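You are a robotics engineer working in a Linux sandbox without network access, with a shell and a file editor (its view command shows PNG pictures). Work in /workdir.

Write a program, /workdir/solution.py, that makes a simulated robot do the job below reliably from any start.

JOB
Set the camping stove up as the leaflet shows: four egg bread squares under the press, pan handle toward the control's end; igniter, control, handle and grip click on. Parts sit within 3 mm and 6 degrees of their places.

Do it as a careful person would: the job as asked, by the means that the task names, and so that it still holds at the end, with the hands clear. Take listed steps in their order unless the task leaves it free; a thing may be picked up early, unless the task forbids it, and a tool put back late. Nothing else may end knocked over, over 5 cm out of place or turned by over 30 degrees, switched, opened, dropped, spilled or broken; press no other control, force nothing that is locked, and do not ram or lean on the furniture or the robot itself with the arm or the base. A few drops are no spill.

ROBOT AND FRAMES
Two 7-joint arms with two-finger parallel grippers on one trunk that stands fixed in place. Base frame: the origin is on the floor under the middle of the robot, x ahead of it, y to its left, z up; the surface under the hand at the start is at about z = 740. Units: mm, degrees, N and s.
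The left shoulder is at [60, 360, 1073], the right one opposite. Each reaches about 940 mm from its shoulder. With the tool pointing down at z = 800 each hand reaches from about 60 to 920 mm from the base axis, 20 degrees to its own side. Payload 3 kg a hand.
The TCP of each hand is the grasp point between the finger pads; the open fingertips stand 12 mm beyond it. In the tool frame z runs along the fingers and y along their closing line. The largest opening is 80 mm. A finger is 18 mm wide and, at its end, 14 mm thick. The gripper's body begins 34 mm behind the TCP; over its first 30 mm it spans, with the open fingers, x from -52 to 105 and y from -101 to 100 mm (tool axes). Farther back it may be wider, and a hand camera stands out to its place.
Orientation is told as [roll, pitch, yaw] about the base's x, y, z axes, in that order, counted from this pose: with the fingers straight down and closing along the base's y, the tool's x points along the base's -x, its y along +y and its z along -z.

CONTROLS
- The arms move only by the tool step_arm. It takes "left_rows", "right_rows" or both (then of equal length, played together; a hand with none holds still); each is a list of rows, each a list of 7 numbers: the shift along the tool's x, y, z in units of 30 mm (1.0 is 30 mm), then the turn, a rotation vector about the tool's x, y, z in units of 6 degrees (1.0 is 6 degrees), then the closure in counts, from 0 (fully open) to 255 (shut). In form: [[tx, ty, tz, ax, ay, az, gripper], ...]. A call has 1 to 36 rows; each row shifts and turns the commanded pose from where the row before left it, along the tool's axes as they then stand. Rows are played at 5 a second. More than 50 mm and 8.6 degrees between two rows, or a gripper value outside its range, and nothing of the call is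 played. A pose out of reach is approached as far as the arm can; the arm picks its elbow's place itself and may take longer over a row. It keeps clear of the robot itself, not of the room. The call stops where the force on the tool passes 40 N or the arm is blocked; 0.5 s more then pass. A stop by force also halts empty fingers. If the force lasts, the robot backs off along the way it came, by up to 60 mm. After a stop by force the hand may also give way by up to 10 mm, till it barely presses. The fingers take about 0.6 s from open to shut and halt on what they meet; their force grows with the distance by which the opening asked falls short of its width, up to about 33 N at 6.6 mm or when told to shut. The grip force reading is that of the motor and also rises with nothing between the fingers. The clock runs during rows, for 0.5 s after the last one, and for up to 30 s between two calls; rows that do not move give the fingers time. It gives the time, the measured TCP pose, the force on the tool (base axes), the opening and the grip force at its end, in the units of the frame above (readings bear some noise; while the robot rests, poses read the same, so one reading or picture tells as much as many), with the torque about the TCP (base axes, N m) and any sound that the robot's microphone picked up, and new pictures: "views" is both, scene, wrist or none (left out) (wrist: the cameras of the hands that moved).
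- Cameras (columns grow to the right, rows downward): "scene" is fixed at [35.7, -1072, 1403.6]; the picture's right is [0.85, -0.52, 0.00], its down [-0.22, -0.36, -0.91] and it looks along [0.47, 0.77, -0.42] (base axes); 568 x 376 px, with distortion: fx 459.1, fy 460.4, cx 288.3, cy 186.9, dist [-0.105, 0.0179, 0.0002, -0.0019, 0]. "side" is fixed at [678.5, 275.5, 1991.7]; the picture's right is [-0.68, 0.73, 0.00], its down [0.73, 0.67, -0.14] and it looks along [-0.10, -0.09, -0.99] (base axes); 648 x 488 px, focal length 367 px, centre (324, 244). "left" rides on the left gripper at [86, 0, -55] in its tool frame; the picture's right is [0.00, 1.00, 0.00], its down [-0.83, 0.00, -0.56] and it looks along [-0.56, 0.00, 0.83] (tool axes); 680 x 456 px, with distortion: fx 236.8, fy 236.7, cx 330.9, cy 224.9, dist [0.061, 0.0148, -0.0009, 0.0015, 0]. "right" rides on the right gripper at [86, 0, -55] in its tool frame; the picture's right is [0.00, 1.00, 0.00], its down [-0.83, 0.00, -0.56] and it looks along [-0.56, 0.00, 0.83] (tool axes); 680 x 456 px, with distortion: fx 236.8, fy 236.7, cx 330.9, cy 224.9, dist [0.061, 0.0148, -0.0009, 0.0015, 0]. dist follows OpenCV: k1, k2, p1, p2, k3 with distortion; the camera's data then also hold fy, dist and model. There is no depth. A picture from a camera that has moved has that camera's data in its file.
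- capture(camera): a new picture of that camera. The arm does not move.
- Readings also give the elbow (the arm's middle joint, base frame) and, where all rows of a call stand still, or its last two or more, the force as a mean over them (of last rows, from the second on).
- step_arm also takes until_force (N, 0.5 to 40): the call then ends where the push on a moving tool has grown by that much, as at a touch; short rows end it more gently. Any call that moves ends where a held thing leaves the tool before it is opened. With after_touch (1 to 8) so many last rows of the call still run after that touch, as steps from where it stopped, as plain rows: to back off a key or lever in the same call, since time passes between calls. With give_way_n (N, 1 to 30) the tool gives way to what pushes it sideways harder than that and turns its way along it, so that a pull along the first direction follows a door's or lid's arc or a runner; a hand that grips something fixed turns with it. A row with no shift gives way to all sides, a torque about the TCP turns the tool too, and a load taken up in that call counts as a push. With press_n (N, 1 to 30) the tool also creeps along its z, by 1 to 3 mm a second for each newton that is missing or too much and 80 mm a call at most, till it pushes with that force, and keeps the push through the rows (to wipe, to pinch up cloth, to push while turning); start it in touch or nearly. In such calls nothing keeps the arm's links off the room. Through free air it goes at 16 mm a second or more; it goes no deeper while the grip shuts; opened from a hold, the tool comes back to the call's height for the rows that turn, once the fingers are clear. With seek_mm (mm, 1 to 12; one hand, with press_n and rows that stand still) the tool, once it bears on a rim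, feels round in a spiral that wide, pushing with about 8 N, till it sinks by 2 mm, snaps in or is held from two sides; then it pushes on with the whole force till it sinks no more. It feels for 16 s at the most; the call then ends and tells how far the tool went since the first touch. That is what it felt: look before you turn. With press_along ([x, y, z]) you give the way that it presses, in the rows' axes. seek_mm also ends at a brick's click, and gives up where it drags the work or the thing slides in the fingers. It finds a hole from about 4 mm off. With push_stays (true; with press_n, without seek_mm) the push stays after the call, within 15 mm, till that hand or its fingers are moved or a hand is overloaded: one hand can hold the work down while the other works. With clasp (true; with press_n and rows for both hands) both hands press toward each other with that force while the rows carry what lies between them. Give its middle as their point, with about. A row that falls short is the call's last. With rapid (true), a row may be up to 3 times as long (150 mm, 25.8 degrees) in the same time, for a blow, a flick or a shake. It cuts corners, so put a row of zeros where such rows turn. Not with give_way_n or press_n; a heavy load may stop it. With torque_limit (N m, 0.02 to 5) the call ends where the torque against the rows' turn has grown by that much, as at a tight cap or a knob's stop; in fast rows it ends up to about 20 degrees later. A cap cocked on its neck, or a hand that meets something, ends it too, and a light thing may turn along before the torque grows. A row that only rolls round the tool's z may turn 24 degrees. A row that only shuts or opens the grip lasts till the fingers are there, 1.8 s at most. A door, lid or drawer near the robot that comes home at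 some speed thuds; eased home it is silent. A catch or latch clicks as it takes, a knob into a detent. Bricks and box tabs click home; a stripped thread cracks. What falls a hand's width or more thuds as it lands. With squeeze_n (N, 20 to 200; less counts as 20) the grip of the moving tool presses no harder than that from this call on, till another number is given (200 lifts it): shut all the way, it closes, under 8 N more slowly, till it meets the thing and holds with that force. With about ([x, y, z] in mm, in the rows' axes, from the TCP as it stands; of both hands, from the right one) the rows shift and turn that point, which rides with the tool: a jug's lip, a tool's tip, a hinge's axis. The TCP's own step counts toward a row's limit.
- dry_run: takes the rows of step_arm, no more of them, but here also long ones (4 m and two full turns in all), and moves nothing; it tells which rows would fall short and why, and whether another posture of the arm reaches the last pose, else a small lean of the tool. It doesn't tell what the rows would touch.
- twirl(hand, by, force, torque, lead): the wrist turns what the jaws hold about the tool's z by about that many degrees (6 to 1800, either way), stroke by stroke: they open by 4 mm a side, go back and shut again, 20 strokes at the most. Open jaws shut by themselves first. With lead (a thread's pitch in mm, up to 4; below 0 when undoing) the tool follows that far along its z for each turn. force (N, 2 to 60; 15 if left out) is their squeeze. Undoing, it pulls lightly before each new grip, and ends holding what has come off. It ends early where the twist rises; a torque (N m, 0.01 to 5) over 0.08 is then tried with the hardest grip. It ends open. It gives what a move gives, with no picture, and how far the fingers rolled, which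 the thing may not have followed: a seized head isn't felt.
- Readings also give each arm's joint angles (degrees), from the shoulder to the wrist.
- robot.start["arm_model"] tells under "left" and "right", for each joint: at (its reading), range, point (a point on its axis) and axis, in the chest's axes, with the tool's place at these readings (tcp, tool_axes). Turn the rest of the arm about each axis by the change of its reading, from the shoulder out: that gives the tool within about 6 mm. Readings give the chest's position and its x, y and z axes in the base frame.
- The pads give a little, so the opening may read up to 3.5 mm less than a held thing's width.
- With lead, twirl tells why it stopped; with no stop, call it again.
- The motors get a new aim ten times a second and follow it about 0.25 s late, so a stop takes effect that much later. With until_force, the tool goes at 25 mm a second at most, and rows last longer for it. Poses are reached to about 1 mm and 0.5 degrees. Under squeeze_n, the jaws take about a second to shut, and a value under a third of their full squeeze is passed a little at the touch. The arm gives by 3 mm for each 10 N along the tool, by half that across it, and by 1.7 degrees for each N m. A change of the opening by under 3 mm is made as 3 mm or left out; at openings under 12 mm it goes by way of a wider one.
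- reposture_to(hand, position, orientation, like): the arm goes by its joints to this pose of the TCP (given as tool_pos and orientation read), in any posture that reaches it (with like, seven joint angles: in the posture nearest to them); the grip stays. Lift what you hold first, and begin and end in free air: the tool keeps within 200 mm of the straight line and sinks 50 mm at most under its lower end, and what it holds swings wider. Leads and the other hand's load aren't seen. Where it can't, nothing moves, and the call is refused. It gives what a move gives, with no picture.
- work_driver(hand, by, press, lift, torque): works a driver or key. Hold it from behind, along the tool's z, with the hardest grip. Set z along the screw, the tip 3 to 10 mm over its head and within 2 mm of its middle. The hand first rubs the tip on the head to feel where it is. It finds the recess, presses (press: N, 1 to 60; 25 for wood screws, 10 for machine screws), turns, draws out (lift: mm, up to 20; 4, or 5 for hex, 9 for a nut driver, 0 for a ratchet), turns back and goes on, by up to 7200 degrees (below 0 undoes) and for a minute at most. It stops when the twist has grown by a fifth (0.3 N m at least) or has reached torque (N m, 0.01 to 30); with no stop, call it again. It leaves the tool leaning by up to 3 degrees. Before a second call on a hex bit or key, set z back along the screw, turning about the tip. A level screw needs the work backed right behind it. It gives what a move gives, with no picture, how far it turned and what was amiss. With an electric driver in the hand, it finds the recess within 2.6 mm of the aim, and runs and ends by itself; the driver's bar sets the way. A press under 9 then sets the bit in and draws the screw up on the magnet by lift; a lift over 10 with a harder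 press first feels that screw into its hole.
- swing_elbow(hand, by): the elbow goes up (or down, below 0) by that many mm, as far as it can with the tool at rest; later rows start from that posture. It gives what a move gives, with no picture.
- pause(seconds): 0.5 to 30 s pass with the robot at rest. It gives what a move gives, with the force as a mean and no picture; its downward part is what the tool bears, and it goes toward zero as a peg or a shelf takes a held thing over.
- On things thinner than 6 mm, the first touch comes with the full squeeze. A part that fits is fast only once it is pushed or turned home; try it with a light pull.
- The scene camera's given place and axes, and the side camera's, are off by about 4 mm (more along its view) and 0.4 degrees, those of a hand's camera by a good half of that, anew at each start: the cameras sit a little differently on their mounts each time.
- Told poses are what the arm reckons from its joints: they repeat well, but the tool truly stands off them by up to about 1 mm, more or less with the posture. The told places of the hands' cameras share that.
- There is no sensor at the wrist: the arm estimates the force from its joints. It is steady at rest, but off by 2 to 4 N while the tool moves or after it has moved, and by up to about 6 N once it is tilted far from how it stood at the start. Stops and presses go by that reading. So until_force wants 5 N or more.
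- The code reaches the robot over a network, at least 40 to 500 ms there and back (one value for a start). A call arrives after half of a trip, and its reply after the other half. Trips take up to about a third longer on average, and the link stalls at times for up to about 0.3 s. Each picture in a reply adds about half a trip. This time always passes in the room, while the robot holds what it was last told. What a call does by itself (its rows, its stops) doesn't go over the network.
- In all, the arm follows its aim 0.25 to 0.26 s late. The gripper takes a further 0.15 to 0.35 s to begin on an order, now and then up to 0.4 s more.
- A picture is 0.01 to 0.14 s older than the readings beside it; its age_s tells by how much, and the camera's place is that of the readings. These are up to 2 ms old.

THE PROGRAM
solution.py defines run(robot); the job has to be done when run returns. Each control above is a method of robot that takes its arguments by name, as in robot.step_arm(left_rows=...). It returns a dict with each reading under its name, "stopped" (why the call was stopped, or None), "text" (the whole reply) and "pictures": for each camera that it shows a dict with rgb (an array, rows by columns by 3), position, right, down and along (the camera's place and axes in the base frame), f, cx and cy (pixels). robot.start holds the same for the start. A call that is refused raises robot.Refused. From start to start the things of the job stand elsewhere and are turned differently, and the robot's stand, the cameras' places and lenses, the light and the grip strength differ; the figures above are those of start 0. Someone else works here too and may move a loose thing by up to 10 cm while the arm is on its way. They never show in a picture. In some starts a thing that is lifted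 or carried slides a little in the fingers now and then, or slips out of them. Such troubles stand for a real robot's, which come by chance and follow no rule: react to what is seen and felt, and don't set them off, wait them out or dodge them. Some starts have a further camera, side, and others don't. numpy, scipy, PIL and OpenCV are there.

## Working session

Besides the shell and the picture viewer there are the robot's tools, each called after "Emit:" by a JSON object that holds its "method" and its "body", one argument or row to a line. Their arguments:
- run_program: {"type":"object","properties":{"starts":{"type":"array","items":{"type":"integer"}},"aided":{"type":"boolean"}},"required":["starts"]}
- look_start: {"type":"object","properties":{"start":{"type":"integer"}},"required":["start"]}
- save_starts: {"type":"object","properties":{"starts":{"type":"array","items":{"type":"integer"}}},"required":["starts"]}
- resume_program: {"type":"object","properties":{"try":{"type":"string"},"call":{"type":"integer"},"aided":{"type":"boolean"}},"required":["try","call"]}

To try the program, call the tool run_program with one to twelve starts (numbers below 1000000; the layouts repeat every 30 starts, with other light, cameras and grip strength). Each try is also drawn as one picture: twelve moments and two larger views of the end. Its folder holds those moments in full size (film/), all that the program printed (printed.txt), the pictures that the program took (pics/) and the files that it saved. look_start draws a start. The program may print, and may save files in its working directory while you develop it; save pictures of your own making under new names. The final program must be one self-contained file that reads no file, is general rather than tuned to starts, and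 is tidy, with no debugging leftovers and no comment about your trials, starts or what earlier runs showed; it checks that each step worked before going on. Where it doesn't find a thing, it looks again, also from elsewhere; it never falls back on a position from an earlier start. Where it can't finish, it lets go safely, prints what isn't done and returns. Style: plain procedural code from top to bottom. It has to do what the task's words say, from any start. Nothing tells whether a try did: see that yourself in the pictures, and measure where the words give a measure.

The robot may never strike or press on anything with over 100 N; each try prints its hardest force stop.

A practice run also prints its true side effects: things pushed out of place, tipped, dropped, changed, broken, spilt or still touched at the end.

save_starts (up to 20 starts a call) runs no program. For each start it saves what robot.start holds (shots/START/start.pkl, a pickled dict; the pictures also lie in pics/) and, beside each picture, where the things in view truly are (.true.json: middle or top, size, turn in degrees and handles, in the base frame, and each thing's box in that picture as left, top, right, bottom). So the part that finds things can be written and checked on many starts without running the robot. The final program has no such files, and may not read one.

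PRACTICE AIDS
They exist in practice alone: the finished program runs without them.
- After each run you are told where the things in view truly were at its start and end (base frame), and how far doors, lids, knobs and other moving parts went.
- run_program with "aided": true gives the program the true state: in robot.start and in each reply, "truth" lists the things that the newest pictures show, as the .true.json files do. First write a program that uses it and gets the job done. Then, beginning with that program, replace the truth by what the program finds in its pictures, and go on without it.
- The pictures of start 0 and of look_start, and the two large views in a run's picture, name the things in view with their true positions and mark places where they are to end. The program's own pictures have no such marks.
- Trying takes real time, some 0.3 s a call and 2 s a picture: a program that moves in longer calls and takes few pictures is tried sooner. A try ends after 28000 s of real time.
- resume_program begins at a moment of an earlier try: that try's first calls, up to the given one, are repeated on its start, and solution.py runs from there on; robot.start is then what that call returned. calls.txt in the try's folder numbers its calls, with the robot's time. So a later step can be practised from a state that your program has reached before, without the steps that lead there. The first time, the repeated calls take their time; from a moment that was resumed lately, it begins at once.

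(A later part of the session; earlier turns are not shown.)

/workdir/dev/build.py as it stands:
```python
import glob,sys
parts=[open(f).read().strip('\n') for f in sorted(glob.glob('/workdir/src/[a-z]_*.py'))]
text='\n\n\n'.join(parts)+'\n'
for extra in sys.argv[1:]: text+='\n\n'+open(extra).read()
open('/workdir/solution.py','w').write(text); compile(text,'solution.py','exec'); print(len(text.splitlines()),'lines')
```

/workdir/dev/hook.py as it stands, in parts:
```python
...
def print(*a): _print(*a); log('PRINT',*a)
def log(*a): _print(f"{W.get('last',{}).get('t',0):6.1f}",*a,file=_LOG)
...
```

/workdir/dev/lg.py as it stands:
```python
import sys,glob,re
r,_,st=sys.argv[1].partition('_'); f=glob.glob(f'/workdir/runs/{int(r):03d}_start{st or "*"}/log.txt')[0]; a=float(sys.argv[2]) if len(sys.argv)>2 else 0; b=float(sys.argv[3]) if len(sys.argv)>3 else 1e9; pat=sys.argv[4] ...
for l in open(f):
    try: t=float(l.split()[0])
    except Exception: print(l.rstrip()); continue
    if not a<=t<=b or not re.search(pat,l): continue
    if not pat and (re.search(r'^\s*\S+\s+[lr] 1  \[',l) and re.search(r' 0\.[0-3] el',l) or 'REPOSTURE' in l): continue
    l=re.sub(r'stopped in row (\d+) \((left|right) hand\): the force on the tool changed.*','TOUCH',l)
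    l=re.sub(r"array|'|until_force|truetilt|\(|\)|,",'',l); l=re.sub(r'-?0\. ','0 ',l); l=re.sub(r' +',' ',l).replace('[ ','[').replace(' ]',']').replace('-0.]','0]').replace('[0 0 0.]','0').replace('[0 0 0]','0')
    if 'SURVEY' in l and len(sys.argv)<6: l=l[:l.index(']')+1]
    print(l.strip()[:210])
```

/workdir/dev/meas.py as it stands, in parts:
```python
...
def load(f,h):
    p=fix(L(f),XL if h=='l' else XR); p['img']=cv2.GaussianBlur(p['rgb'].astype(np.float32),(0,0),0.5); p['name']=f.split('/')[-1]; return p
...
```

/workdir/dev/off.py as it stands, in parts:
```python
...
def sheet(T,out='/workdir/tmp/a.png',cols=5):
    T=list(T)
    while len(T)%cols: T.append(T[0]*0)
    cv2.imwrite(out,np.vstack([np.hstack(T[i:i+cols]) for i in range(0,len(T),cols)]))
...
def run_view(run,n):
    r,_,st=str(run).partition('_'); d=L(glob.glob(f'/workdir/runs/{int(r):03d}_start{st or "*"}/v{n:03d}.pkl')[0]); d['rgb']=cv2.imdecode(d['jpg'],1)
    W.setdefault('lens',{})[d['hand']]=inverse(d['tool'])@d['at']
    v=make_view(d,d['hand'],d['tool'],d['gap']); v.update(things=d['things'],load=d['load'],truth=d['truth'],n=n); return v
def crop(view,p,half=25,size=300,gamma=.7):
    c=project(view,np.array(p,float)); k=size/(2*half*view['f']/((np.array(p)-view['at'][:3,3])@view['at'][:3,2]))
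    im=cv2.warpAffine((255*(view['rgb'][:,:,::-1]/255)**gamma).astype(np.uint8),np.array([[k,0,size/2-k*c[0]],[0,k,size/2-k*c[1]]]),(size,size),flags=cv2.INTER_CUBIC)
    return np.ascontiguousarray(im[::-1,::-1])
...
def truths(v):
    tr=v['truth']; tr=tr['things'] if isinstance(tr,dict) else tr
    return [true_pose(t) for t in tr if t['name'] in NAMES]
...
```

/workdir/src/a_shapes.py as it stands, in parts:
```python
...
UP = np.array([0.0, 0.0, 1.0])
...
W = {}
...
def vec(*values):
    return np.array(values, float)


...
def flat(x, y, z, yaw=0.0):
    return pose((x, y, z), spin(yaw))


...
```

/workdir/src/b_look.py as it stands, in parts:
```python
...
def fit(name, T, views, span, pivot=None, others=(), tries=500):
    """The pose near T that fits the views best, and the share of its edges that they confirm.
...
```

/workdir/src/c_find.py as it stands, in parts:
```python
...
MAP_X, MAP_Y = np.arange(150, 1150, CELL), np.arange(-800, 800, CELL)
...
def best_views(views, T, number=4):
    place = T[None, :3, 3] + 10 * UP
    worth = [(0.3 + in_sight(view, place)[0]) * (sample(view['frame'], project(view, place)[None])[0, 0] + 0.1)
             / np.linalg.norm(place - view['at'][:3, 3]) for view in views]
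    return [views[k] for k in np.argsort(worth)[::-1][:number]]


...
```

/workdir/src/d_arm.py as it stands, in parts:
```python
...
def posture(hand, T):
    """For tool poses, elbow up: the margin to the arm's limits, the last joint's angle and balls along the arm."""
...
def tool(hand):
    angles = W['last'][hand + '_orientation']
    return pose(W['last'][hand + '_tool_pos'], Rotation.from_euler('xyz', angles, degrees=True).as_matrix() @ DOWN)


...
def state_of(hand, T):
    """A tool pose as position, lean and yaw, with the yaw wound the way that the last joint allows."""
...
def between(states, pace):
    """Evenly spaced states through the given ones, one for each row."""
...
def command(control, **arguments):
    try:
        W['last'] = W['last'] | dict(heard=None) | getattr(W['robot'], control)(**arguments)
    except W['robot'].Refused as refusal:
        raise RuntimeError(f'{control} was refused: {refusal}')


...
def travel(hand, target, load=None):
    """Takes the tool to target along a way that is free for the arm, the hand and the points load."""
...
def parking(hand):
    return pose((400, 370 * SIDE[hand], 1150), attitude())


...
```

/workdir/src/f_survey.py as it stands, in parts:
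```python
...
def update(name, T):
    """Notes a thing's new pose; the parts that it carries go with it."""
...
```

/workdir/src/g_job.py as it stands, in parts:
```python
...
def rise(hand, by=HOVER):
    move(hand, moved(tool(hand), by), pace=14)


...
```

Emit:
{"method": "run_program", "body": {
  "starts": [6,1],
  "aided": true
}}

```text
start 6: the program ran to its end; ended at 826 s after 405 calls; force stops 0; side effects: none; picture: runs/027_start6/film.png
truly, at the start (base frame, mm): camping stove middle [637.0, 117.0, 778.0], turned -88.0 degrees; drip bowl middle [590.0, 592.0, 747.0], turned 42.0 degrees; burner base middle [461.0, 94.0, 751.0], turned 50.0 degrees; flame ring middle [611.0, -63.0, 745.0], turned 151.0 degrees; flame cover middle [729.0, -209.0, 747.0], turned 178.0 degrees; pot stand middle [809.0, 572.0, 763.0], turned 5.0 degrees; griddle pan middle [592.0, 362.0, 756.0], turned -4.0 degrees; egg bread square middle [735.0, 292.0, 749.0], turned -87.0 degrees; egg bread square middle [802.0, 173.0, 749.0], turned 153.0 degrees; egg bread square middle [803.0, 95.0, 749.0], turned -79.0 degrees; egg bread square middle [795.0, -23.0, 749.0], turned -102.0 degrees; bread press middle [789.0, 406.0, 757.0], turned -94.0 degrees; igniter middle [817.0, -220.0, 747.0], turned 65.0 degrees; gas control middle [544.0, -141.0, 750.0], turned -59.0 degrees; griddle handle middle [754.0, -96.0, 748.0], turned -6.0 degrees; press grip middle [392.0, -113.0, 753.0], turned 59.0 degrees
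truly, at the end (base frame, mm): camping stove middle [639.0, 117.0, 778.0], turned -88.0 degrees; drip bowl middle [630.0, 146.0, 805.0], turned 13.0 degrees; burner base middle [631.0, 147.0, 813.0], turned 51.0 degrees; flame ring middle [632.0, 148.0, 825.0], turned -132.0 degrees; flame cover middle [632.0, 147.0, 833.0], turned 90.0 degrees; pot stand middle [629.0, 146.0, 824.0], turned 91.0 degrees; griddle pan middle [633.0, 130.0, 864.0], turned -88.0 degrees; egg bread square middle [668.0, 186.0, 861.0], turned -178.0 degrees; egg bread square middle [594.0, 184.0, 861.0], turned -179.0 degrees; egg bread square middle [596.0, 108.0, 861.0], turned 2.0 degrees; egg bread square middle [671.0, 109.0, 861.0], turned -178.0 degrees; bread press middle [632.0, 146.0, 887.0], turned -88.0 degrees; igniter middle [591.0, 145.0, 814.0], turned 51.0 degrees; gas control middle [580.0, 27.0, 809.0], turned -89.0 degrees; griddle handle middle [638.0, -5.0, 878.0], turned -87.0 degrees; press grip middle [632.0, 146.0, 905.0], turned 106.0 degrees
The stove is set up.

start 1: the program ran to its end; ended at 310 s after 122 calls; force stops 0; side effects: none; picture: runs/027_start1/film.png
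truly, at the start (base frame, mm): camping stove middle [641.0, -40.0, 778.0], turned -90.0 degrees; drip bowl middle [463.0, 401.0, 747.0], turned 14.0 degrees; burner base middle [546.0, -285.0, 751.0], turned -77.0 degrees; flame ring middle [390.0, -220.0, 745.0], turned -130.0 degrees; flame cover middle [786.0, -394.0, 747.0], turned 81.0 degrees; pot stand middle [894.0, 412.0, 763.0], turned -130.0 degrees; griddle pan middle [618.0, 193.0, 756.0], turned 4.0 degrees; egg bread square middle [787.0, 62.0, 749.0], turned -87.0 degrees; egg bread square middle [790.0, -33.0, 749.0], turned 45.0 degrees; egg bread square middle [632.0, -304.0, 749.0], turned -89.0 degrees; egg bread square middle [713.0, -289.0, 749.0], turned -84.0 degrees; bread press middle [823.0, 204.0, 757.0], turned -91.0 degrees; igniter middle [450.0, -25.0, 747.0], turned -151.0 degrees; gas control middle [407.0, -119.0, 750.0], turned 45.0 degrees; griddle handle middle [666.0, -201.0, 748.0], turned 7.0 degrees; press grip middle [712.0, -387.0, 753.0], turned 111.0 degrees
truly, at the end (base frame, mm): camping stove middle [641.0, -40.0, 778.0], turned -90.0 degrees; drip bowl middle [463.0, 401.0, 747.0], turned 14.0 degrees; burner base middle [546.0, -285.0, 751.0], turned -77.0 degrees; flame ring middle [390.0, -220.0, 745.0], turned -130.0 degrees; flame cover middle [786.0, -394.0, 747.0], turned 81.0 degrees; pot stand middle [894.0, 412.0, 763.0], turned -130.0 degrees; griddle pan middle [618.0, 193.0, 756.0], turned 4.0 degrees; egg bread square middle [787.0, 62.0, 749.0], turned -87.0 degrees; egg bread square middle [790.0, -33.0, 749.0], turned 45.0 degrees; egg bread square middle [632.0, -304.0, 749.0], turned -89.0 degrees; egg bread square middle [713.0, -289.0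, 749.0], turned -84.0 degrees; bread press middle [823.0, 204.0, 757.0], turned -91.0 degrees; igniter middle [695.0, 51.0, 810.0], turned 59.0 degrees; gas control middle [407.0, -119.0, 750.0], turned 45.0 degrees; griddle handle middle [666.0, -201.0, 748.0], turned 7.0 degrees; press grip middle [712.0, -387.0, 753.0], turned 111.0 degrees
igniter: the left arm was stopped: stopped in row 11 (left hand): the arm was blocked; the commanded pose is now the measured one
igniter: the left arm was stopped: stopped in row 2 (left hand): the arm was blocked; the commanded pose is now the measured one
igniter: no hand can get at it
igniter: the jaws did not close on it
igniter: the jaws did not close on it
gave up (dev limit)
```

```bash
cd /workdir; mkdir -p keep; cp -r src keep/src027; python3 dev/lg.py 27_6 540 900 | grep -v PLAN | tail -62 | cut -c1-150; python3 -c "
from PIL import Image
im=Image.open('runs/027_start6/film.png'); print(im.size); w,h=im.size; im.crop((0,int(h*.56),w,h)).resize((1000,int(1000*h*.44/w))).save('tmp/a.png')"
```

```text
640.4 l 8 {: 5} [669.4 193.6 870.5] F [-0.6 0.0 0.2] gap 79.8 0.2 el2
644.3 fit pan v [56] s=0.65 d [0.6 -1. 0] [0 0 0.5] | err [0.9 -1.] z -0.0 yaw 0.1 0
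644.3 fit bread 2 v [56] s=0.73 d [-0.3 0.8 0] [0 0 1.2] | err [1. -0.1] z -0.4 yaw 0.2 0
644.3 MISFIT bread 2 -1.6 -0.3 0.1
652.9 fit bread 3 v [57] s=0.60 d [0.1 0.8 0] [0 0 2.6] | err [-0.9 0.2] z 0.0 yaw 0.4 0
657.0 l 9 {: 7} [791.3 93.0 758.6] F [-0.4 0.5 1.0] gap 65.8 0.1 el43
661.9 l 1 [791.3 93.0 758.5] F [-0.3 0.5 0.7] gap 48.3 0.8 el43
668.4 load bread 3 prior | err [0.3 -1.4] z -0.0 yaw -0.7 0 gap 48.3
668.4 fit bread 3 v [58] s=0.53 d [-0.2 0.4 -0.1] [-0.7 0.7 0.1] | err [0.1 -1.] z -0.2 yaw -0.6 0
668.4 fit bread 3 v [58] s=0.55 d [-0.1 0.6 0] [-0.7 0.5 0] | err [0.2 -0.8] z -0.0 yaw -0.7 0
668.4 fit pan v [58] s=0.80 d [0.3 0 0] [0 0 -0.1] | err [1.1 -1.] z -0.0 yaw 0.0 0
672.5 l 9 {: 5} [602.1 95.9 870.1] F [-0.8 -1.2 1.9] gap 48.3 0.8 el30
675.4 fit pan v [59] s=0.72 d [-0.1 0.9 0] [0 0 -0.4] | err [0.9 -0.1] z -0.0 yaw -0.4 0
675.4 fit bread 3 v [59] s=0.69 d [-0.3 1. 0] [0 0 -0.6] | err [0.6 -0.2] z -0.4 yaw -0.6 0
675.4 MISFIT bread 3 0.1 4.5 -0.3
681.8 l 8 {: 5} [588.9 107.9 870.5] F [-0.3 -0.8 0.9] gap 80.1 0.1 el32
685.8 fit pan v [60] s=0.76 d [-0.9 0.4 0] [0 0 0.6] | err [0.2 0.4] z -0.0 yaw 0.2 0
685.8 fit bread 3 v [60] s=0.72 d [-0.3 -0.7 0] [0 0 -0.3] | err [0.8 -1.] z -0.4 yaw -0.9 0
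685.8 MISFIT bread 3 1.0 0.2 -1.1
701.5 fit bread 4 v [61] s=0.72 d [0.6 0.5 0] [0 0 0.5] | err [0.5 0] z 0.0 yaw -0.6 0
705.6 r 9 {: 7} [784.7 -20.3 758.5] F [0.0 1.5 1.4] gap 65.8 0.0 el15
708.0 r 1 [784.7 -20.3 758.6] F [0.0 1.6 1.3] gap 49.0 1.6 el15
711.6 r 1 [784.7 -20.3 758.6] F [0.0 1.6 1.2] gap 48.3 1.9 el15
718.1 load bread 4 prior | err [0 0.1] z 1.4 yaw -0.1 0 gap 48.6
718.1 fit bread 4 v [62] s=0.57 d [0.1 2.1 -0.7] [4.8 -1. -0.1] | err [0.1 2.2] z 0.7 yaw -0.2 0
718.1 fit bread 4 v [62] s=0.58 d [0.1 2.3 -0.6] [5.3 -1. -0.1] | err [0.1 2.4] z 0.8 yaw -0.2 0
718.1 fit pan v [62] s=0.68 d [-0.8 -0.2 0] [0 0 -0.5] | err [-0.7 0.2] z -0.0 yaw -0.3 0
722.2 r 9 {: 5} [666.5 121.4 870.4] F [-0.6 0.7 2.4] gap 48.3 0.0 el2
724.9 fit pan v [63] s=0.69 d [-0.4 -0.5 0] [0 0 0.1] | err [-1.1 -0.3] z -0.0 yaw -0.2 0
724.9 fit bread 4 v [63] s=0.79 d [0.8 -1. 0] [0 0 0.1] | err [-0.3 0.1] z -0.4 yaw -0.2 0
724.9 MISFIT bread 4 0.7 -3.4 -0.0
731.7 r 8 {: 5} [679.5 110.3 871.1] F [-0.9 1.5 1.4] gap 80.1 0.0 el5
735.5 fit pan v [64] s=0.68 d [0.3 0.6 0] 0 | err [-0.8 0.3] z -0.0 yaw -0.2 0
735.5 fit bread 4 v [64] s=0.76 d [0.4 0 0] [0 0 0.2] | err [-0.5 0.3] z -0.4 yaw -0.0 0
735.5 MISFIT bread 4 1.2 0.1 0.2
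751.7 fit press v [65] s=0.65 d [-0.3 0.2 0] [0 0 0.1] | err [0 0.3] z 0.0 yaw -0.0 0
755.6 l 8 {: 7} [789.7 406.4 760.9] F [-0.1 -1.4 1.7] gap 38.5 0.0 el14
756.8 l 1 [789.6 406.9 761.3] F [-1.4 -0.6 5.2] gap 23.4 34.7 el14
762.7 load press prior | err [-3.3 0.6] z 0.9 yaw 2.9 0 gap 23.4
762.7 fit press v [66] s=0.57 d [2.2 -0.5 0.7] [-0.6 -0.4 -2.7] | err [-1. 0.1] z 1.6 yaw 0.2 0
762.7 fit press v [66] s=0.62 d [3.3 -0.8 0.9] [-0.1 0 -2.6] | err [0.1 -0.3] z 1.8 yaw 0.3 0
762.7 fit pan v [66] s=0.81 d [0.2 -0.1 0] 0 | err [-0.6 0.2] z -0.0 yaw -0.2 0
766.7 l 8 {: 5} [630.1 146.8 891.3] F [-0.4 -0.8 -2.0] gap 23.4 34.8 el24 TOUCH
775.8 fit pan v [67] s=0.69 d [1.3 0 0] [0 0 -0.1] | err [0.7 0.2] z -0.0 yaw -0.3 0
775.8 fit press v [67] s=0.81 d [1.6 -0.2 0] [0 0 -0.2] | err [0.4 0.5] z -0.5 yaw -0.4 0
775.8 MISFIT press 0.2 0.2 -0.1
783.6 fit grip v [68] s=0.46 d [0.7 0.5 0] 0 | err [0.6 -0.3] z 0.0 yaw 0.0 0
787.7 l 9 {: 7} [392.2 -113.5 762.2] F [0.0 -0.6 1.2] gap 50.4 0.1 el78
789.4 l 1 [392.4 -113.4 762.2] F [-0.1 -0.6 0.7] gap 31.8 34.7 el77
795.7 load grip prior | err [0.5 0.3] z 0.3 yaw 0.0 0 gap 31.8
795.7 fit grip v [69] s=0.59 d [0.2 -0.1 0.2] 0 | err [0.8 0.1] z 0.5 yaw 0.0 0
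795.7 fit grip v [69] s=0.59 d [-0.1 0 0.4] [0.1 0.2 0] | err [0.4 0.2] z 0.7 yaw 0.0 0
795.7 fit press v [69] s=0.72 d [-0.6 0 0] [0 0 0.1] | err [-0.2 0.5] z -0.5 yaw -0.4 0
799.7 l 9 {: 6} [633.1 146.1 915.8] F [0.1 -0.7 1.8] gap 31.8 34.7 el28 TOUCH
801.5 l 6 {press_n: 10} [632.8 145.9 913.1] F [-0.1 -0.6 9.3] gap 31.8 34.3 el29
803.3 l 6 {press_n: 15} [632.3 145.9 912.3] F [0.5 -0.7 14.3] gap 31.8 34.8 el29
805.1 l 6 {press_n: 20} [632.6 145.9 913.3] F [1.3 -1.4 19.3] gap 31.8 34.8 el28 snap
815.0 fit pan v [70] s=0.68 d 0 0 | err [0.7 0.2] z -0.0 yaw -0.3 0
815.0 fit press v [70] s=0.89 d [-0.1 -0.3 0] [0 0 -0.1] | err [0.7 0.1] z -0.5 yaw -0.4 0
815.0 MISFIT press 0.5 -0.5 -0.1
825.8 PRINT The stove is set up.
825.8 END real 1037 cpu 37
(1280, 1000)
```

View /workdir/tmp/a.png

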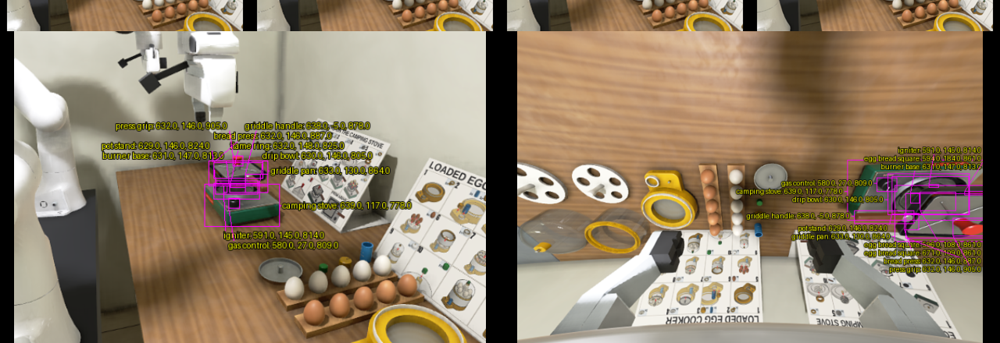

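```bash
cd /workdir; python3 dev/lg.py 27_1 0 400 | cut -c1-190
```

```text
33.5 pin FLIPPED [0.38 -0.04 0.4 0.04 0.3 -0.06 0.0 0.0]
33.5 SURVEY missing []
33.5 PLAN igniter left layover c20.3 take [446.1 -28.3 756.2 21.6 -36. -149.] put [698.3 59. 814.6 -41.4 24.3 -120.4]
59.4 fit igniter v [8] s=0.61 d [-0.1 0.7 0] [0 0 -1.8] | err [-0.1 0.1] z 7.0 yaw 0.0 90
59.4 pin same [1.43 0.02]
63.9 l 9 {: 7} [445.6 -27.5 755.9] F [-0.2 -0.4 -1.4] gap 30.3 0.0 el66
65.2 l 1 [445.6 -27.5 755.9] F [-0.2 -0.4 -1.0] gap 12.9 39.3 el66
71.3 load igniter prior | err [-0.8 0.3] z -1.7 yaw 0.0 1 gap 12.9
71.3 fit igniter v [9] s=0.42 d [0 0 -0.1] 0 | err [-0.8 0.3] z -1.8 yaw 0.0 1
71.3 fit igniter v [9] s=0.56 d [-2.2 -3.5 -9.2] [-0.3 0.2 0] | err [-2.9 -3.2] z -10.9 yaw 0.0 1
75.9 l 9 {: 5} [698.7 59.1 813.6] F [0.2 -0.6 0.2] gap 12.9 38.8 el136 TOUCH
79.2 fit igniter v [10] s=0.29 d [1.4 2.4 0] 0 | err [0 2.3] z -0.2 yaw 0.0 0
79.2 PLAN igniter right final c3.1 take [695. 53.3 812.8 0 0 -30.4] put [593.3 -10.3 817. 0 0 149.6]
82.7 l 30 [642.3 114.4 1010.1] F [-0.3 -1.0 -0.1] gap 22.8 0.1 el136 stopped in row 11 left hand: the arm was blocked; the commanded pose is now the measured one
82.7 PRINT igniter: the left arm was stopped: stopped in row 11 left hand: the arm was blocked; the commanded pose is now the measured one
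83.7 l 21 [640.7 116.6 1010.1] F [0.1 -0.4 -0.3] gap 22.8 0.0 el134 stopped in row 2 left hand: the arm was blocked; the commanded pose is now the measured one
83.7 PRINT igniter: the left arm was stopped: stopped in row 2 left hand: the arm was blocked; the commanded pose is now the measured one
120.1 SURVEY missing []
120.1 PLAN igniter None
120.1 DRAG igniter None
120.1 PRINT igniter: no hand can get at it
166.5 pin same [-0.0 0.02 0.0 -0.01 -0.0 0.0 0.0 0.0]
166.5 SURVEY missing []
166.5 PLAN igniter left layover c20.5 take [561.9 73.3 814. -0.2 42. 0.3] put [698.6 59.1 814.6 -41.4 24.3 -120.4]
190.7 fit igniter v [25] s=0.42 d [1.2 -2.2 0] [0 0 -0.6] | err [-136.7 19.9] z 6.8 yaw 0.0 0
190.7 pin FLIPPED [0.02 -0.01]
190.7 PLAN igniter right layover c20.5 take [553.5 70.9 814. -0.2 -42. 179.7] put [692.1 -133.9 814.6 41.7 23.7 119.6]
208.6 fit igniter v [26] s=0.19 d [2.2 0.2 0] [0 0 -2.2] | err [-134.5 20.6] z 6.8 yaw 0.0 0
208.6 pin same [0.05 0.04]
213.1 r 9 {: 7} [555.3 72.2 813.8] F [-0.2 1.6 -1.4] gap 29.7 0.1 el46
214.5 r 1 [555.4 72.2 813.9] F [-0.2 1.6 -1.4] gap 0.0 30.0 el46
214.5 PRINT igniter: the jaws did not close on it
257.4 pin FLIPPED [0.04 0.0 0.03 0.0 0.0 -0.0 0.0 0.0]
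257.4 SURVEY missing []
257.4 PLAN igniter right layover c20.6 take [551.9 73.7 814. 1. -42. 181.4] put [692. -133.5 814.6 41.8 23.7 119.6]
279.7 fit igniter v [34] s=0.20 d [4.1 -2.5 0] [0 0 -1.2] | err [-134.2 20.6] z 6.8 yaw 0.0 0
279.7 pin same [0.04 0.02]
279.7 PLAN igniter right layover c20.5 take [555.9 71.5 814. 0.2 -42. 180.2] put [692. -133.5 814.6 41.8 23.7 119.6]
301.1 fit igniter v [35] s=0.20 d [0.9 -0.3 0] [0 0 -1.7] | err [-133.4 20.6] z 6.8 yaw 0.0 0
301.1 pin same [0.01 0.01]
305.6 r 9 {: 7} [556.0 72.0 814.3] F [-1.8 1.3 3.7] gap 30.0 0.1 el30
306.9 r 1 [556.1 72.1 813.6] F [-2.0 2.1 3.6] gap 0.0 30.4 el30
306.9 PRINT igniter: the jaws did not close on it
310.1 PRINT gave up dev limit
310.1 END real 298 cpu 56
```

```bash
cd /workdir; ls runs/027_start1 | grep -v pkl; sed -n '20,36p' runs/027_start1/calls.txt | cut -c1-260; cat > tmp/c9.py <<'E'
exec(open('/workdir/dev/off.py').read())
V=[run_view('27_1',n) for n in range(11,25)]; tr=[x for v in V for x in truths(v)]
st=[T for n,T in tr if n=='stove'][0]; T=flat(695,51,797.8)
for v in V[:7]+[run_view('27_1',10)]: print(v['n'],round(fit('igniter',T,[v],(4,4,0,0,0,0),others=[('stove',st)])[1],2),end='; ')
print(fit('igniter',T,best_views(V[:7],T),(6,6,0,0,0,0),others=[('stove',st)]))
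sheet([crop(v,T[:3,3]+10*UP,50,200) for v in best_views(V[:7],T)+[run_view('27_1',10)]]+[crop(v,(562,73,805),50,200) for v in best_views(V[7:],flat(562,73,800))+[run_view('27_1',25)]])
E
python3 tmp/c9.py
```

```text
calls.txt
film
film.png
log.txt
pics
printed.txt
solution.py
20 49.6 s step_arm
21 51.3 s step_arm
22 59.4 s step_arm
23 59.6 s capture
24 61.3 s step_arm
25 63.9 s step_arm
26 65.2 s step_arm
27 67.0 s step_arm
28 71.3 s step_arm
29 71.5 s capture
30 73.3 s step_arm
31 75.9 s step_arm
32 77.2 s step_arm
33 79.2 s step_arm
34 79.4 s capture
35 82.7 s step_arm
36 83.7 s step_arm
11 0.24; 12 0.46; 13 0.36; 14 0.18; 15 0.33; 16 0.0; 17 0.0; 10 0.28; (array([[  1.  ,   0.  ,   0.  , 694.4 ],
       [  0.  ,   1.  ,   0.  ,  50.34],
       [  0.  ,   0.  ,   1.  , 797.8 ],
       [  0.  ,   0.  ,   0.  ,   1.  ]]), 0.2965581807380293)
```

View /workdir/tmp/a.png

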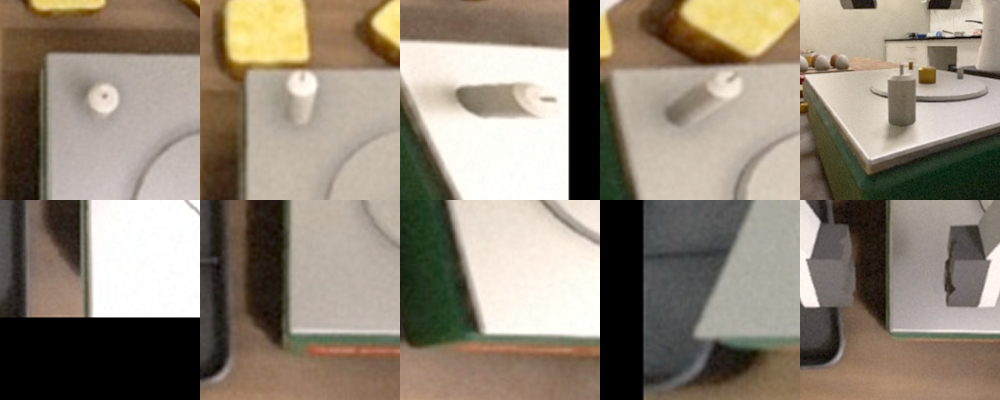

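```bash
cd /workdir; cat > tmp/res.py <<'E'
def run(robot):
    W.update(robot=robot,last=robot.start,closure=dict(left=182,right=0),clicked=False,load=None)
    W.update(pickle.load(open('/workdir/runs/027_start1/w007.pkl','rb')))
    W['things'].pop('igniter')
    def show(): r=W['last']; log(state_of('left',tool('left')),r['left_joint angles'],r['left_elbow'],posture('left',tool('left')[None])[2][0,-1],r['stopped'],'R',r['right_tool_pos'],r['right_elbow'])
    show()
    global follow
    f0=follow
    def follow(hand,states,**o):
        log(np.array(states))
        S=between([state_of(hand,tool(hand)),*states],28)
        for k in range(2,len(S),2):
            try: f0(hand,[S[k]])
            except RuntimeError: pass
            show()
    travel('left',parking('left'))
E
python3 dev/build.py dev/hook.py tmp/res.py; python3 -c "
import pickle; d=pickle.load(open('shots/1/start.pkl','rb')); print(d['arm_model']['left']['range'])"
```

```text
1803 lines
[[-164.0, 164.0], [-99.0, 99.0], [-164.0, 164.0], [6.0, 174.0], [-164.0, 164.0], [-33.0, 179.0], [-209.0, 119.0]]
```

Emit:
{"method": "resume_program", "body": {
  "try": "027_start1",
  "call": 34
}}

```text
start 1: the program ran to its end; ended at 99 s after 14 calls; force stops 0; side effects: none; picture: runs/028_start1/film.png
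truly, at the start (base frame, mm): camping stove middle [641.0, -40.0, 778.0], turned -90.0 degrees; drip bowl middle [463.0, 401.0, 747.0], turned 14.0 degrees; burner base middle [546.0, -285.0, 751.0], turned -77.0 degrees; flame ring middle [390.0, -220.0, 745.0], turned -130.0 degrees; flame cover middle [786.0, -394.0, 747.0], turned 81.0 degrees; pot stand middle [894.0, 412.0, 763.0], turned -130.0 degrees; griddle pan middle [618.0, 193.0, 756.0], turned 4.0 degrees; egg bread square middle [787.0, 62.0, 749.0], turned -87.0 degrees; egg bread square middle [790.0, -33.0, 749.0], turned 45.0 degrees; egg bread square middle [632.0, -304.0, 749.0], turned -89.0 degrees; egg bread square middle [713.0, -289.0, 749.0], turned -84.0 degrees; bread press middle [823.0, 204.0, 757.0], turned -91.0 degrees; igniter middle [450.0, -25.0, 747.0], turned -151.0 degrees; gas control middle [407.0, -119.0, 750.0], turned 45.0 degrees; griddle handle middle [666.0, -201.0, 748.0], turned 7.0 degrees; press grip middle [712.0, -387.0, 753.0], turned 111.0 degrees
truly, at the end (base frame, mm): camping stove middle [641.0, -40.0, 778.0], turned -90.0 degrees; drip bowl middle [463.0, 401.0, 747.0], turned 14.0 degrees; burner base middle [546.0, -285.0, 751.0], turned -77.0 degrees; flame ring middle [390.0, -220.0, 745.0], turned -130.0 degrees; flame cover middle [786.0, -394.0, 747.0], turned 81.0 degrees; pot stand middle [894.0, 412.0, 763.0], turned -130.0 degrees; griddle pan middle [618.0, 193.0, 756.0], turned 4.0 degrees; egg bread square middle [787.0, 62.0, 749.0], turned -87.0 degrees; egg bread square middle [790.0, -33.0, 749.0], turned 45.0 degrees; egg bread square middle [632.0, -304.0, 749.0], turned -89.0 degrees; egg bread square middle [713.0, -289.0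, 749.0], turned -84.0 degrees; bread press middle [823.0, 204.0, 757.0], turned -91.0 degrees; igniter middle [695.0, 51.0, 810.0], turned 59.0 degrees; gas control middle [407.0, -119.0, 750.0], turned 45.0 degrees; griddle handle middle [666.0, -201.0, 748.0], turned 7.0 degrees; press grip middle [712.0, -387.0, 753.0], turned 111.0 degrees
```

```bash
cd /workdir; cat runs/028_start1/log.txt | sed 's/  */ /g; s/,//g' | cut -c1-230
```

```text
 79.4 [ 698.2 58.8 863.2 -41.6 24.3 -120.6] [-21.4 68.5 55.0 77.0 -4.3 65.2 -103.8] [375.1 411.0 1145.1] [ 350.7 285.5 1202.2] None R [399.6 -369.7 1150.2] [-81.1 -350.0 1367.0]
 79.4 [[ 698.2 58.8 1010. -41.6 24.3 -120.6]
 [ 400. 370. 1010. 0. -0. 0. ]
 [ 400. 370. 1150. 0. -0. 0. ]]
 80.9 [ 698.4 58.8 912.6 -41.6 24.2 -120.5] [-22.7 64.4 57.1 77.8 -2.8 67.8 -101.7] [367.2 414.0 1168.8] [ 339.9 289.4 1226.1] None R [399.6 -369.7 1150.2] [-81.1 -350.0 1367.0]
 82.3 [ 697.9 59.4 960.7 -41.6 24.1 -120.4] [-23.8 60.7 59.0 77.7 -1.3 70.8 -99.7] [359.9 415.1 1190.0] [ 329.3 293.6 1245.6] None R [399.6 -369.8 1150.2] [-81.1 -350.0 1367.0]
 83.6 [ 698.4 58.8 1010.4 -41.4 24.6 -121. ] [-23.8 57.9 60.7 75.1 0.1 75.2 -97.7] [354.2 411.0 1206.8] [ 322.1 296.9 1257.6] None R [399.6 -369.8 1150.2] [-81.1 -350.0 1367.0]
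 85.1 [ 665. 93.6 1009.8 -37.2 21.7 -107. ] [-31.4 47.5 60.2 89.9 2.8 69.8 -86.9] [320.0 435.0 1255.9] [ 286.9 308.3 1302.3] None R [399.7 -369.4 1150.2] [-81.1 -350.0 1367.0]
 86.4 l 3 [643.6 114.4 1010.0] F [-0.3 -1.0 1.0] gap 22.8 0.1 el136 stopped in row 3 (left hand): the arm was blocked; the commanded pose is now the measured one
 86.4 [ 643.6 114.4 1010. -34.2 19.8 -98.5] [-35.7 41.1 60.6 97.7 4.3 67.1 -80.4] [295.0 440.9 1285.0] [ 263.4 314.8 1324.6] stopped in row 3 (left hand): the arm was blocked; the commanded pose is now the measured one R [399.6 -3
 87.3 l 4 [642.5 114.5 1009.9] F [0.5 -0.8 0.9] gap 22.8 0.0 el135 stopped in row 2 (left hand): the arm was blocked; the commanded pose is now the measured one
 87.3 [ 642.5 114.5 1009.9 -34.2 19.8 -98.3] [-35.8 40.9 60.6 98.0 4.3 67.1 -80.2] [295.0 440.1 1286.0] [ 262.7 314.8 1325.3] stopped in row 2 (left hand): the arm was blocked; the commanded pose is now the measured one R [399.6 -
 88.3 l 6 [641.6 115.3 1009.7] F [1.0 -1.7 0.9] gap 22.8 0.0 el135 stopped in row 2 (left hand): the arm was blocked; the commanded pose is now the measured one
 88.3 [ 641.6 115.3 1009.7 -34. 19.9 -97.7] [-35.9 40.6 60.6 98.2 4.5 67.1 -79.7] [294.0 440.1 1286.9] [ 262.2 315. 1325.7] stopped in row 2 (left hand): the arm was blocked; the commanded pose is now the measured one R [399.6 -36
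 90.7 [ 532.7 231.7 1010. -18.9 10.8 -53.3] [-55.0 -2.5 63.2 128.8 25.2 63.3 -59.0] [134.1 337.0 1390.1] [ 134.9 348.6 1390.8] None R [399.6 -369.8 1150.2] [-81.1 -350.0 1367.0]
 92.2 [ 499.9 267. 1010.4 -13.7 8.2 -40.4] [-55.5 -17.6 60.2 136.1 32.5 65.0 -55.1] [87.1 272.9 1387.1] [ 93.1 355.9 1398. ] None R [399.6 -369.7 1150.2] [-81.1 -350.0 1367.0]
 93.5 [ 465.8 300.2 1010.2 -9.1 5.3 -26.8] [-52.8 -29.2 55.1 143.7 36.1 65.4 -48.2] [46.0 228.9 1372.1] [ 48. 361.1 1399.5] None R [399.6 -369.6 1150.2] [-81.1 -350.0 1367.0]
 94.9 [ 433.4 335.4 1009.6 -4.7 2.8 -13.3] [-52.4 -39.3 52.3 150.6 38.3 65.7 -40.9] [13.1 192.1 1349.3] [ 3.9 361.9 1394.8] None R [399.6 -369.7 1150.2] [-81.1 -350.0 1367.0]
 96.2 [ 399.6 370.7 1009.8 0.1 -0.1 0. ] [-52.0 -49.4 50.0 157.7 39.8 65.3 -33.4] [-16.8 159.1 1319.0] [ -44.6 356.8 1382.4] None R [399.7 -369.5 1150.3] [-81.1 -350.0 1367.0]
 97.8 [ 400.2 370. 1066.2 0.1 -0.1 -0.1] [-52.0 -52.7 44.1 152.2 35.1 74.3 -32.5] [-27.2 154.9 1311.2] [ -67.6 356.3 1373.7] None R [399.6 -369.7 1150.2] [-81.1 -350.0 1367.0]
 99.2 [ 399.8 370.2 1122.2 -0.3 0. -0.1] [-53.0 -53.6 39.3 145.5 31.2 82.4 -31.9] [-29.0 156.1 1312.1] [ -78.7 355.4 1368.7] None R [399.6 -369.7 1150.3] [-81.1 -350.0 1367.0]
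```

```bash
cd /workdir; cat > tmp/res.py <<'E'
def run(robot):
    W.update(robot=robot,last=robot.start,closure=dict(left=182,right=0),clicked=False,load=None)
    W.update(pickle.load(open('/workdir/runs/027_start1/w007.pkl','rb')))
    W['things'].pop('igniter')
    log('wall',MAP_Y[W['walls'][100]<2000].max())
    def show(tag=''): r=W['last']; log(tag,state_of('left',tool('left')),r['left_joint angles'],r['left_elbow'],posture('left',tool('left')[None])[2][0,-1].round(),r['stopped'])
    def swing(by):
        try: command('swing_elbow',hand='left',by=by); show(f'swing{by}'); log(W['last']['text'][:150].replace('\n',' '))
        except RuntimeError as e: log(e)
    show(); rise('left',100*UP); show(); swing(30); swing(100); swing(10)
    for S in ([642,114,1010,-34,20,-98],[560,200,1010,-20,10,-60],[500,267,1010,0,0,0],[600,380,1010,0,0,0],[600,380,1010,0,0,-45],[600,380,1010,0,0,-90]):
        follow('left',[vec(*S)]); show()
    swing(100)
    for S in ([600,380,1010,0,0,0],[600,380,1010,0,0,80]):
        follow('left',[vec(*S)]); show()
    swing(100)
E
python3 dev/build.py dev/hook.py tmp/res.py
```

```text
1803 lines
```

Emit:
{"method": "resume_program", "body": {
  "try": "027_start1",
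  "call": 34
}}

```text
start 1: the program ran to its end; ended at 108 s after 14 calls; force stops 0; side effects: none; picture: runs/029_start1/film.png
truly, at the start (base frame, mm): camping stove middle [641.0, -40.0, 778.0], turned -90.0 degrees; drip bowl middle [463.0, 401.0, 747.0], turned 14.0 degrees; burner base middle [546.0, -285.0, 751.0], turned -77.0 degrees; flame ring middle [390.0, -220.0, 745.0], turned -130.0 degrees; flame cover middle [786.0, -394.0, 747.0], turned 81.0 degrees; pot stand middle [894.0, 412.0, 763.0], turned -130.0 degrees; griddle pan middle [618.0, 193.0, 756.0], turned 4.0 degrees; egg bread square middle [787.0, 62.0, 749.0], turned -87.0 degrees; egg bread square middle [790.0, -33.0, 749.0], turned 45.0 degrees; egg bread square middle [632.0, -304.0, 749.0], turned -89.0 degrees; egg bread square middle [713.0, -289.0, 749.0], turned -84.0 degrees; bread press middle [823.0, 204.0, 757.0], turned -91.0 degrees; igniter middle [450.0, -25.0, 747.0], turned -151.0 degrees; gas control middle [407.0, -119.0, 750.0], turned 45.0 degrees; griddle handle middle [666.0, -201.0, 748.0], turned 7.0 degrees; press grip middle [712.0, -387.0, 753.0], turned 111.0 degrees
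truly, at the end (base frame, mm): camping stove middle [641.0, -40.0, 778.0], turned -90.0 degrees; drip bowl middle [463.0, 401.0, 747.0], turned 14.0 degrees; burner base middle [546.0, -285.0, 751.0], turned -77.0 degrees; flame ring middle [390.0, -220.0, 745.0], turned -130.0 degrees; flame cover middle [786.0, -394.0, 747.0], turned 81.0 degrees; pot stand middle [894.0, 412.0, 763.0], turned -130.0 degrees; griddle pan middle [618.0, 193.0, 756.0], turned 4.0 degrees; egg bread square middle [787.0, 62.0, 749.0], turned -87.0 degrees; egg bread square middle [790.0, -33.0, 749.0], turned 45.0 degrees; egg bread square middle [632.0, -304.0, 749.0], turned -89.0 degrees; egg bread square middle [713.0, -289.0, 749.0], turned -84.0 degrees; bread press middle [823.0, 204.0, 757.0], turned -91.0 degrees; igniter middle [695.0, 51.0, 810.0], turned 59.0 degrees; gas control middle [407.0, -119.0, 750.0], turned 45.0 degrees; griddle handle middle [666.0, -201.0, 748.0], turned 7.0 degrees; press grip middle [712.0, -387.0, 753.0], turned 111.0 degrees
```

```bash
cd /workdir; cat runs/029_start1/log.txt | sed 's/  */ /g; s/,//g' | cut -c1-200; python3 -c "
from PIL import Image
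Image.open('runs/027_start1/film.png').crop((0,0,1280,430)).resize((1000,336)).save('tmp/a.png')"
```

```text
 79.4 wall 545.0
 79.4 [ 698.2 58.6 863.1 -41.6 24.3 -120.6] [-21.4 68.5 55.0 77.0 -4.3 65.2 -103.8] [375.1 411.0 1145.1] [ 351. 285. 1202.] None
 82.1 [ 698.1 59.1 963.5 -41.6 24.2 -120.5] [-23.8 60.6 59.1 77.5 -1.2 71.0 -99.5] [359.1 415.0 1191.1] [ 329. 294. 1246.] None
 83.4 swing30 [ 698.4 59.2 963.4 -41.7 24.1 -120.4] [-16.4 52.7 45.4 77.2 13.1 71.9 -107.0] [351.0 384.0 1218.9] [ 329. 294. 1246.] None
 83.4 t: 83.4 left_tool_pos: [698.4 59.2 963.4] left_orientation: [0.4 -48.2 -120.6] left_force: [-0.2 -1.5 -0.1] left_wrist_torque: [0.06 -0.19 -0.
 85.2 swing100 [ 698.2 59.1 963.4 -41.8 24.2 -120.6] [5.9 43.9 11.6 75.5 39.0 79.2 -119.2] [334.1 314.9 1245.0] [ 329. 294. 1246.] None
 85.2 t: 85.2 left_tool_pos: [698.2 59.1 963.4] left_orientation: [0.5 -48.3 -120.8] left_force: [-0.9 -0.8 -0.9] left_wrist_torque: [-0.07 -0.09 0.
 86.2 swing10 [ 698.2 59.5 963. -41.7 24.3 -120.6] [5.8 43.9 11.6 75.5 38.9 79.2 -119.2] [334.1 315.1 1244.0] [ 330. 294. 1245.] None
 86.2 t: 86.2 left_tool_pos: [698.2 59.5 963.0] left_orientation: [0.4 -48.3 -120.8] left_force: [-1.0 -0.7 -1.0] left_wrist_torque: [-0.1 -0.1 0.05
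 88.0 [ 641.4 114.1 1010.3 -34.1 19.8 -98. ] [7.2 24.8 6.5 96.3 36.1 75.5 -99.1] [264.0 324.9 1325.9] [ 262. 315. 1326.] None
 90.1 [ 560. 200.2 1010.1 -19.9 10.1 -59.8] [10.7 3.5 0.6 123.5 24.6 61.5 -61.9] [160.0 340.0 1382.9] [ 160. 340. 1383.] None
 93.0 [ 500.4 267.6 1009.9 -0.2 -0.2 -0.1] [7.2 -12.2 4.6 142.1 1.4 50.0 10.6] [71.9 351.9 1399.0] [ 73. 357. 1399.] None
 95.1 [ 600.8 379.3 1009.3 0.3 0.3 -0.3] [0.8 3.0 -2.8 124.3 -0.1 53.0 -2.2] [158.9 362.9 1384.0] [ 159. 363. 1384.] None
 97.2 [ 599.4 379.5 1011. -0.1 -0.3 -44.6] [-0.3 2.4 -1.9 124.9 0.3 52.4 -46.9] [155.9 363.0 1385.1] [ 156. 364. 1385.] None
 99.6 [ 600.1 380.2 1010.1 0. 0.2 -90.3] [-1.2 2.8 -0.9 124.5 0.0 52.9 -92.5] [158.2 363.3 1384.8] [ 158. 364. 1385.] None
 100.6 swing100 [ 600.1 380.2 1010.1 0. 0.2 -90.2] [-1.2 2.8 -0.9 124.5 0.0 52.9 -92.4] [158.2 363.3 1384.8] [ 158. 364. 1385.] None
 100.6 t: 100.6 left_tool_pos: [600.1 380.2 1010.1] left_orientation: [-0.2 0.0 -90.2] left_force: [-1.1 -2.4 0.0] left_wrist_torque: [0.22 -0.01 -0.
 104.2 [ 600.2 380.4 1010.3 -0.1 -0. -0. ] [0.5 2.7 -2.7 124.7 0.2 52.7 -2.3] [157.1 363.0 1385.1] [ 157. 364. 1385.] None
 107.3 [ 600.3 380.4 1010.4 0.2 0.1 80. ] [2.2 2.7 -4.3 124.6 -0.1 52.7 77.9] [157.1 363.0 1385.1] [ 157. 364. 1385.] None
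 108.3 swing100 [ 600.3 380.5 1010.4 0.2 0.1 79.9] [2.2 2.7 -4.3 124.6 -0.1 52.7 77.8] [157.1 363.0 1385.1] [ 157. 364. 1385.] None
 108.3 t: 108.3 left_tool_pos: [600.3 380.5 1010.4] left_orientation: [0.1 -0.2 79.9] left_force: [-0.6 1.2 -0.6] left_wrist_torque: [-0.15 -0.03 -0.
```

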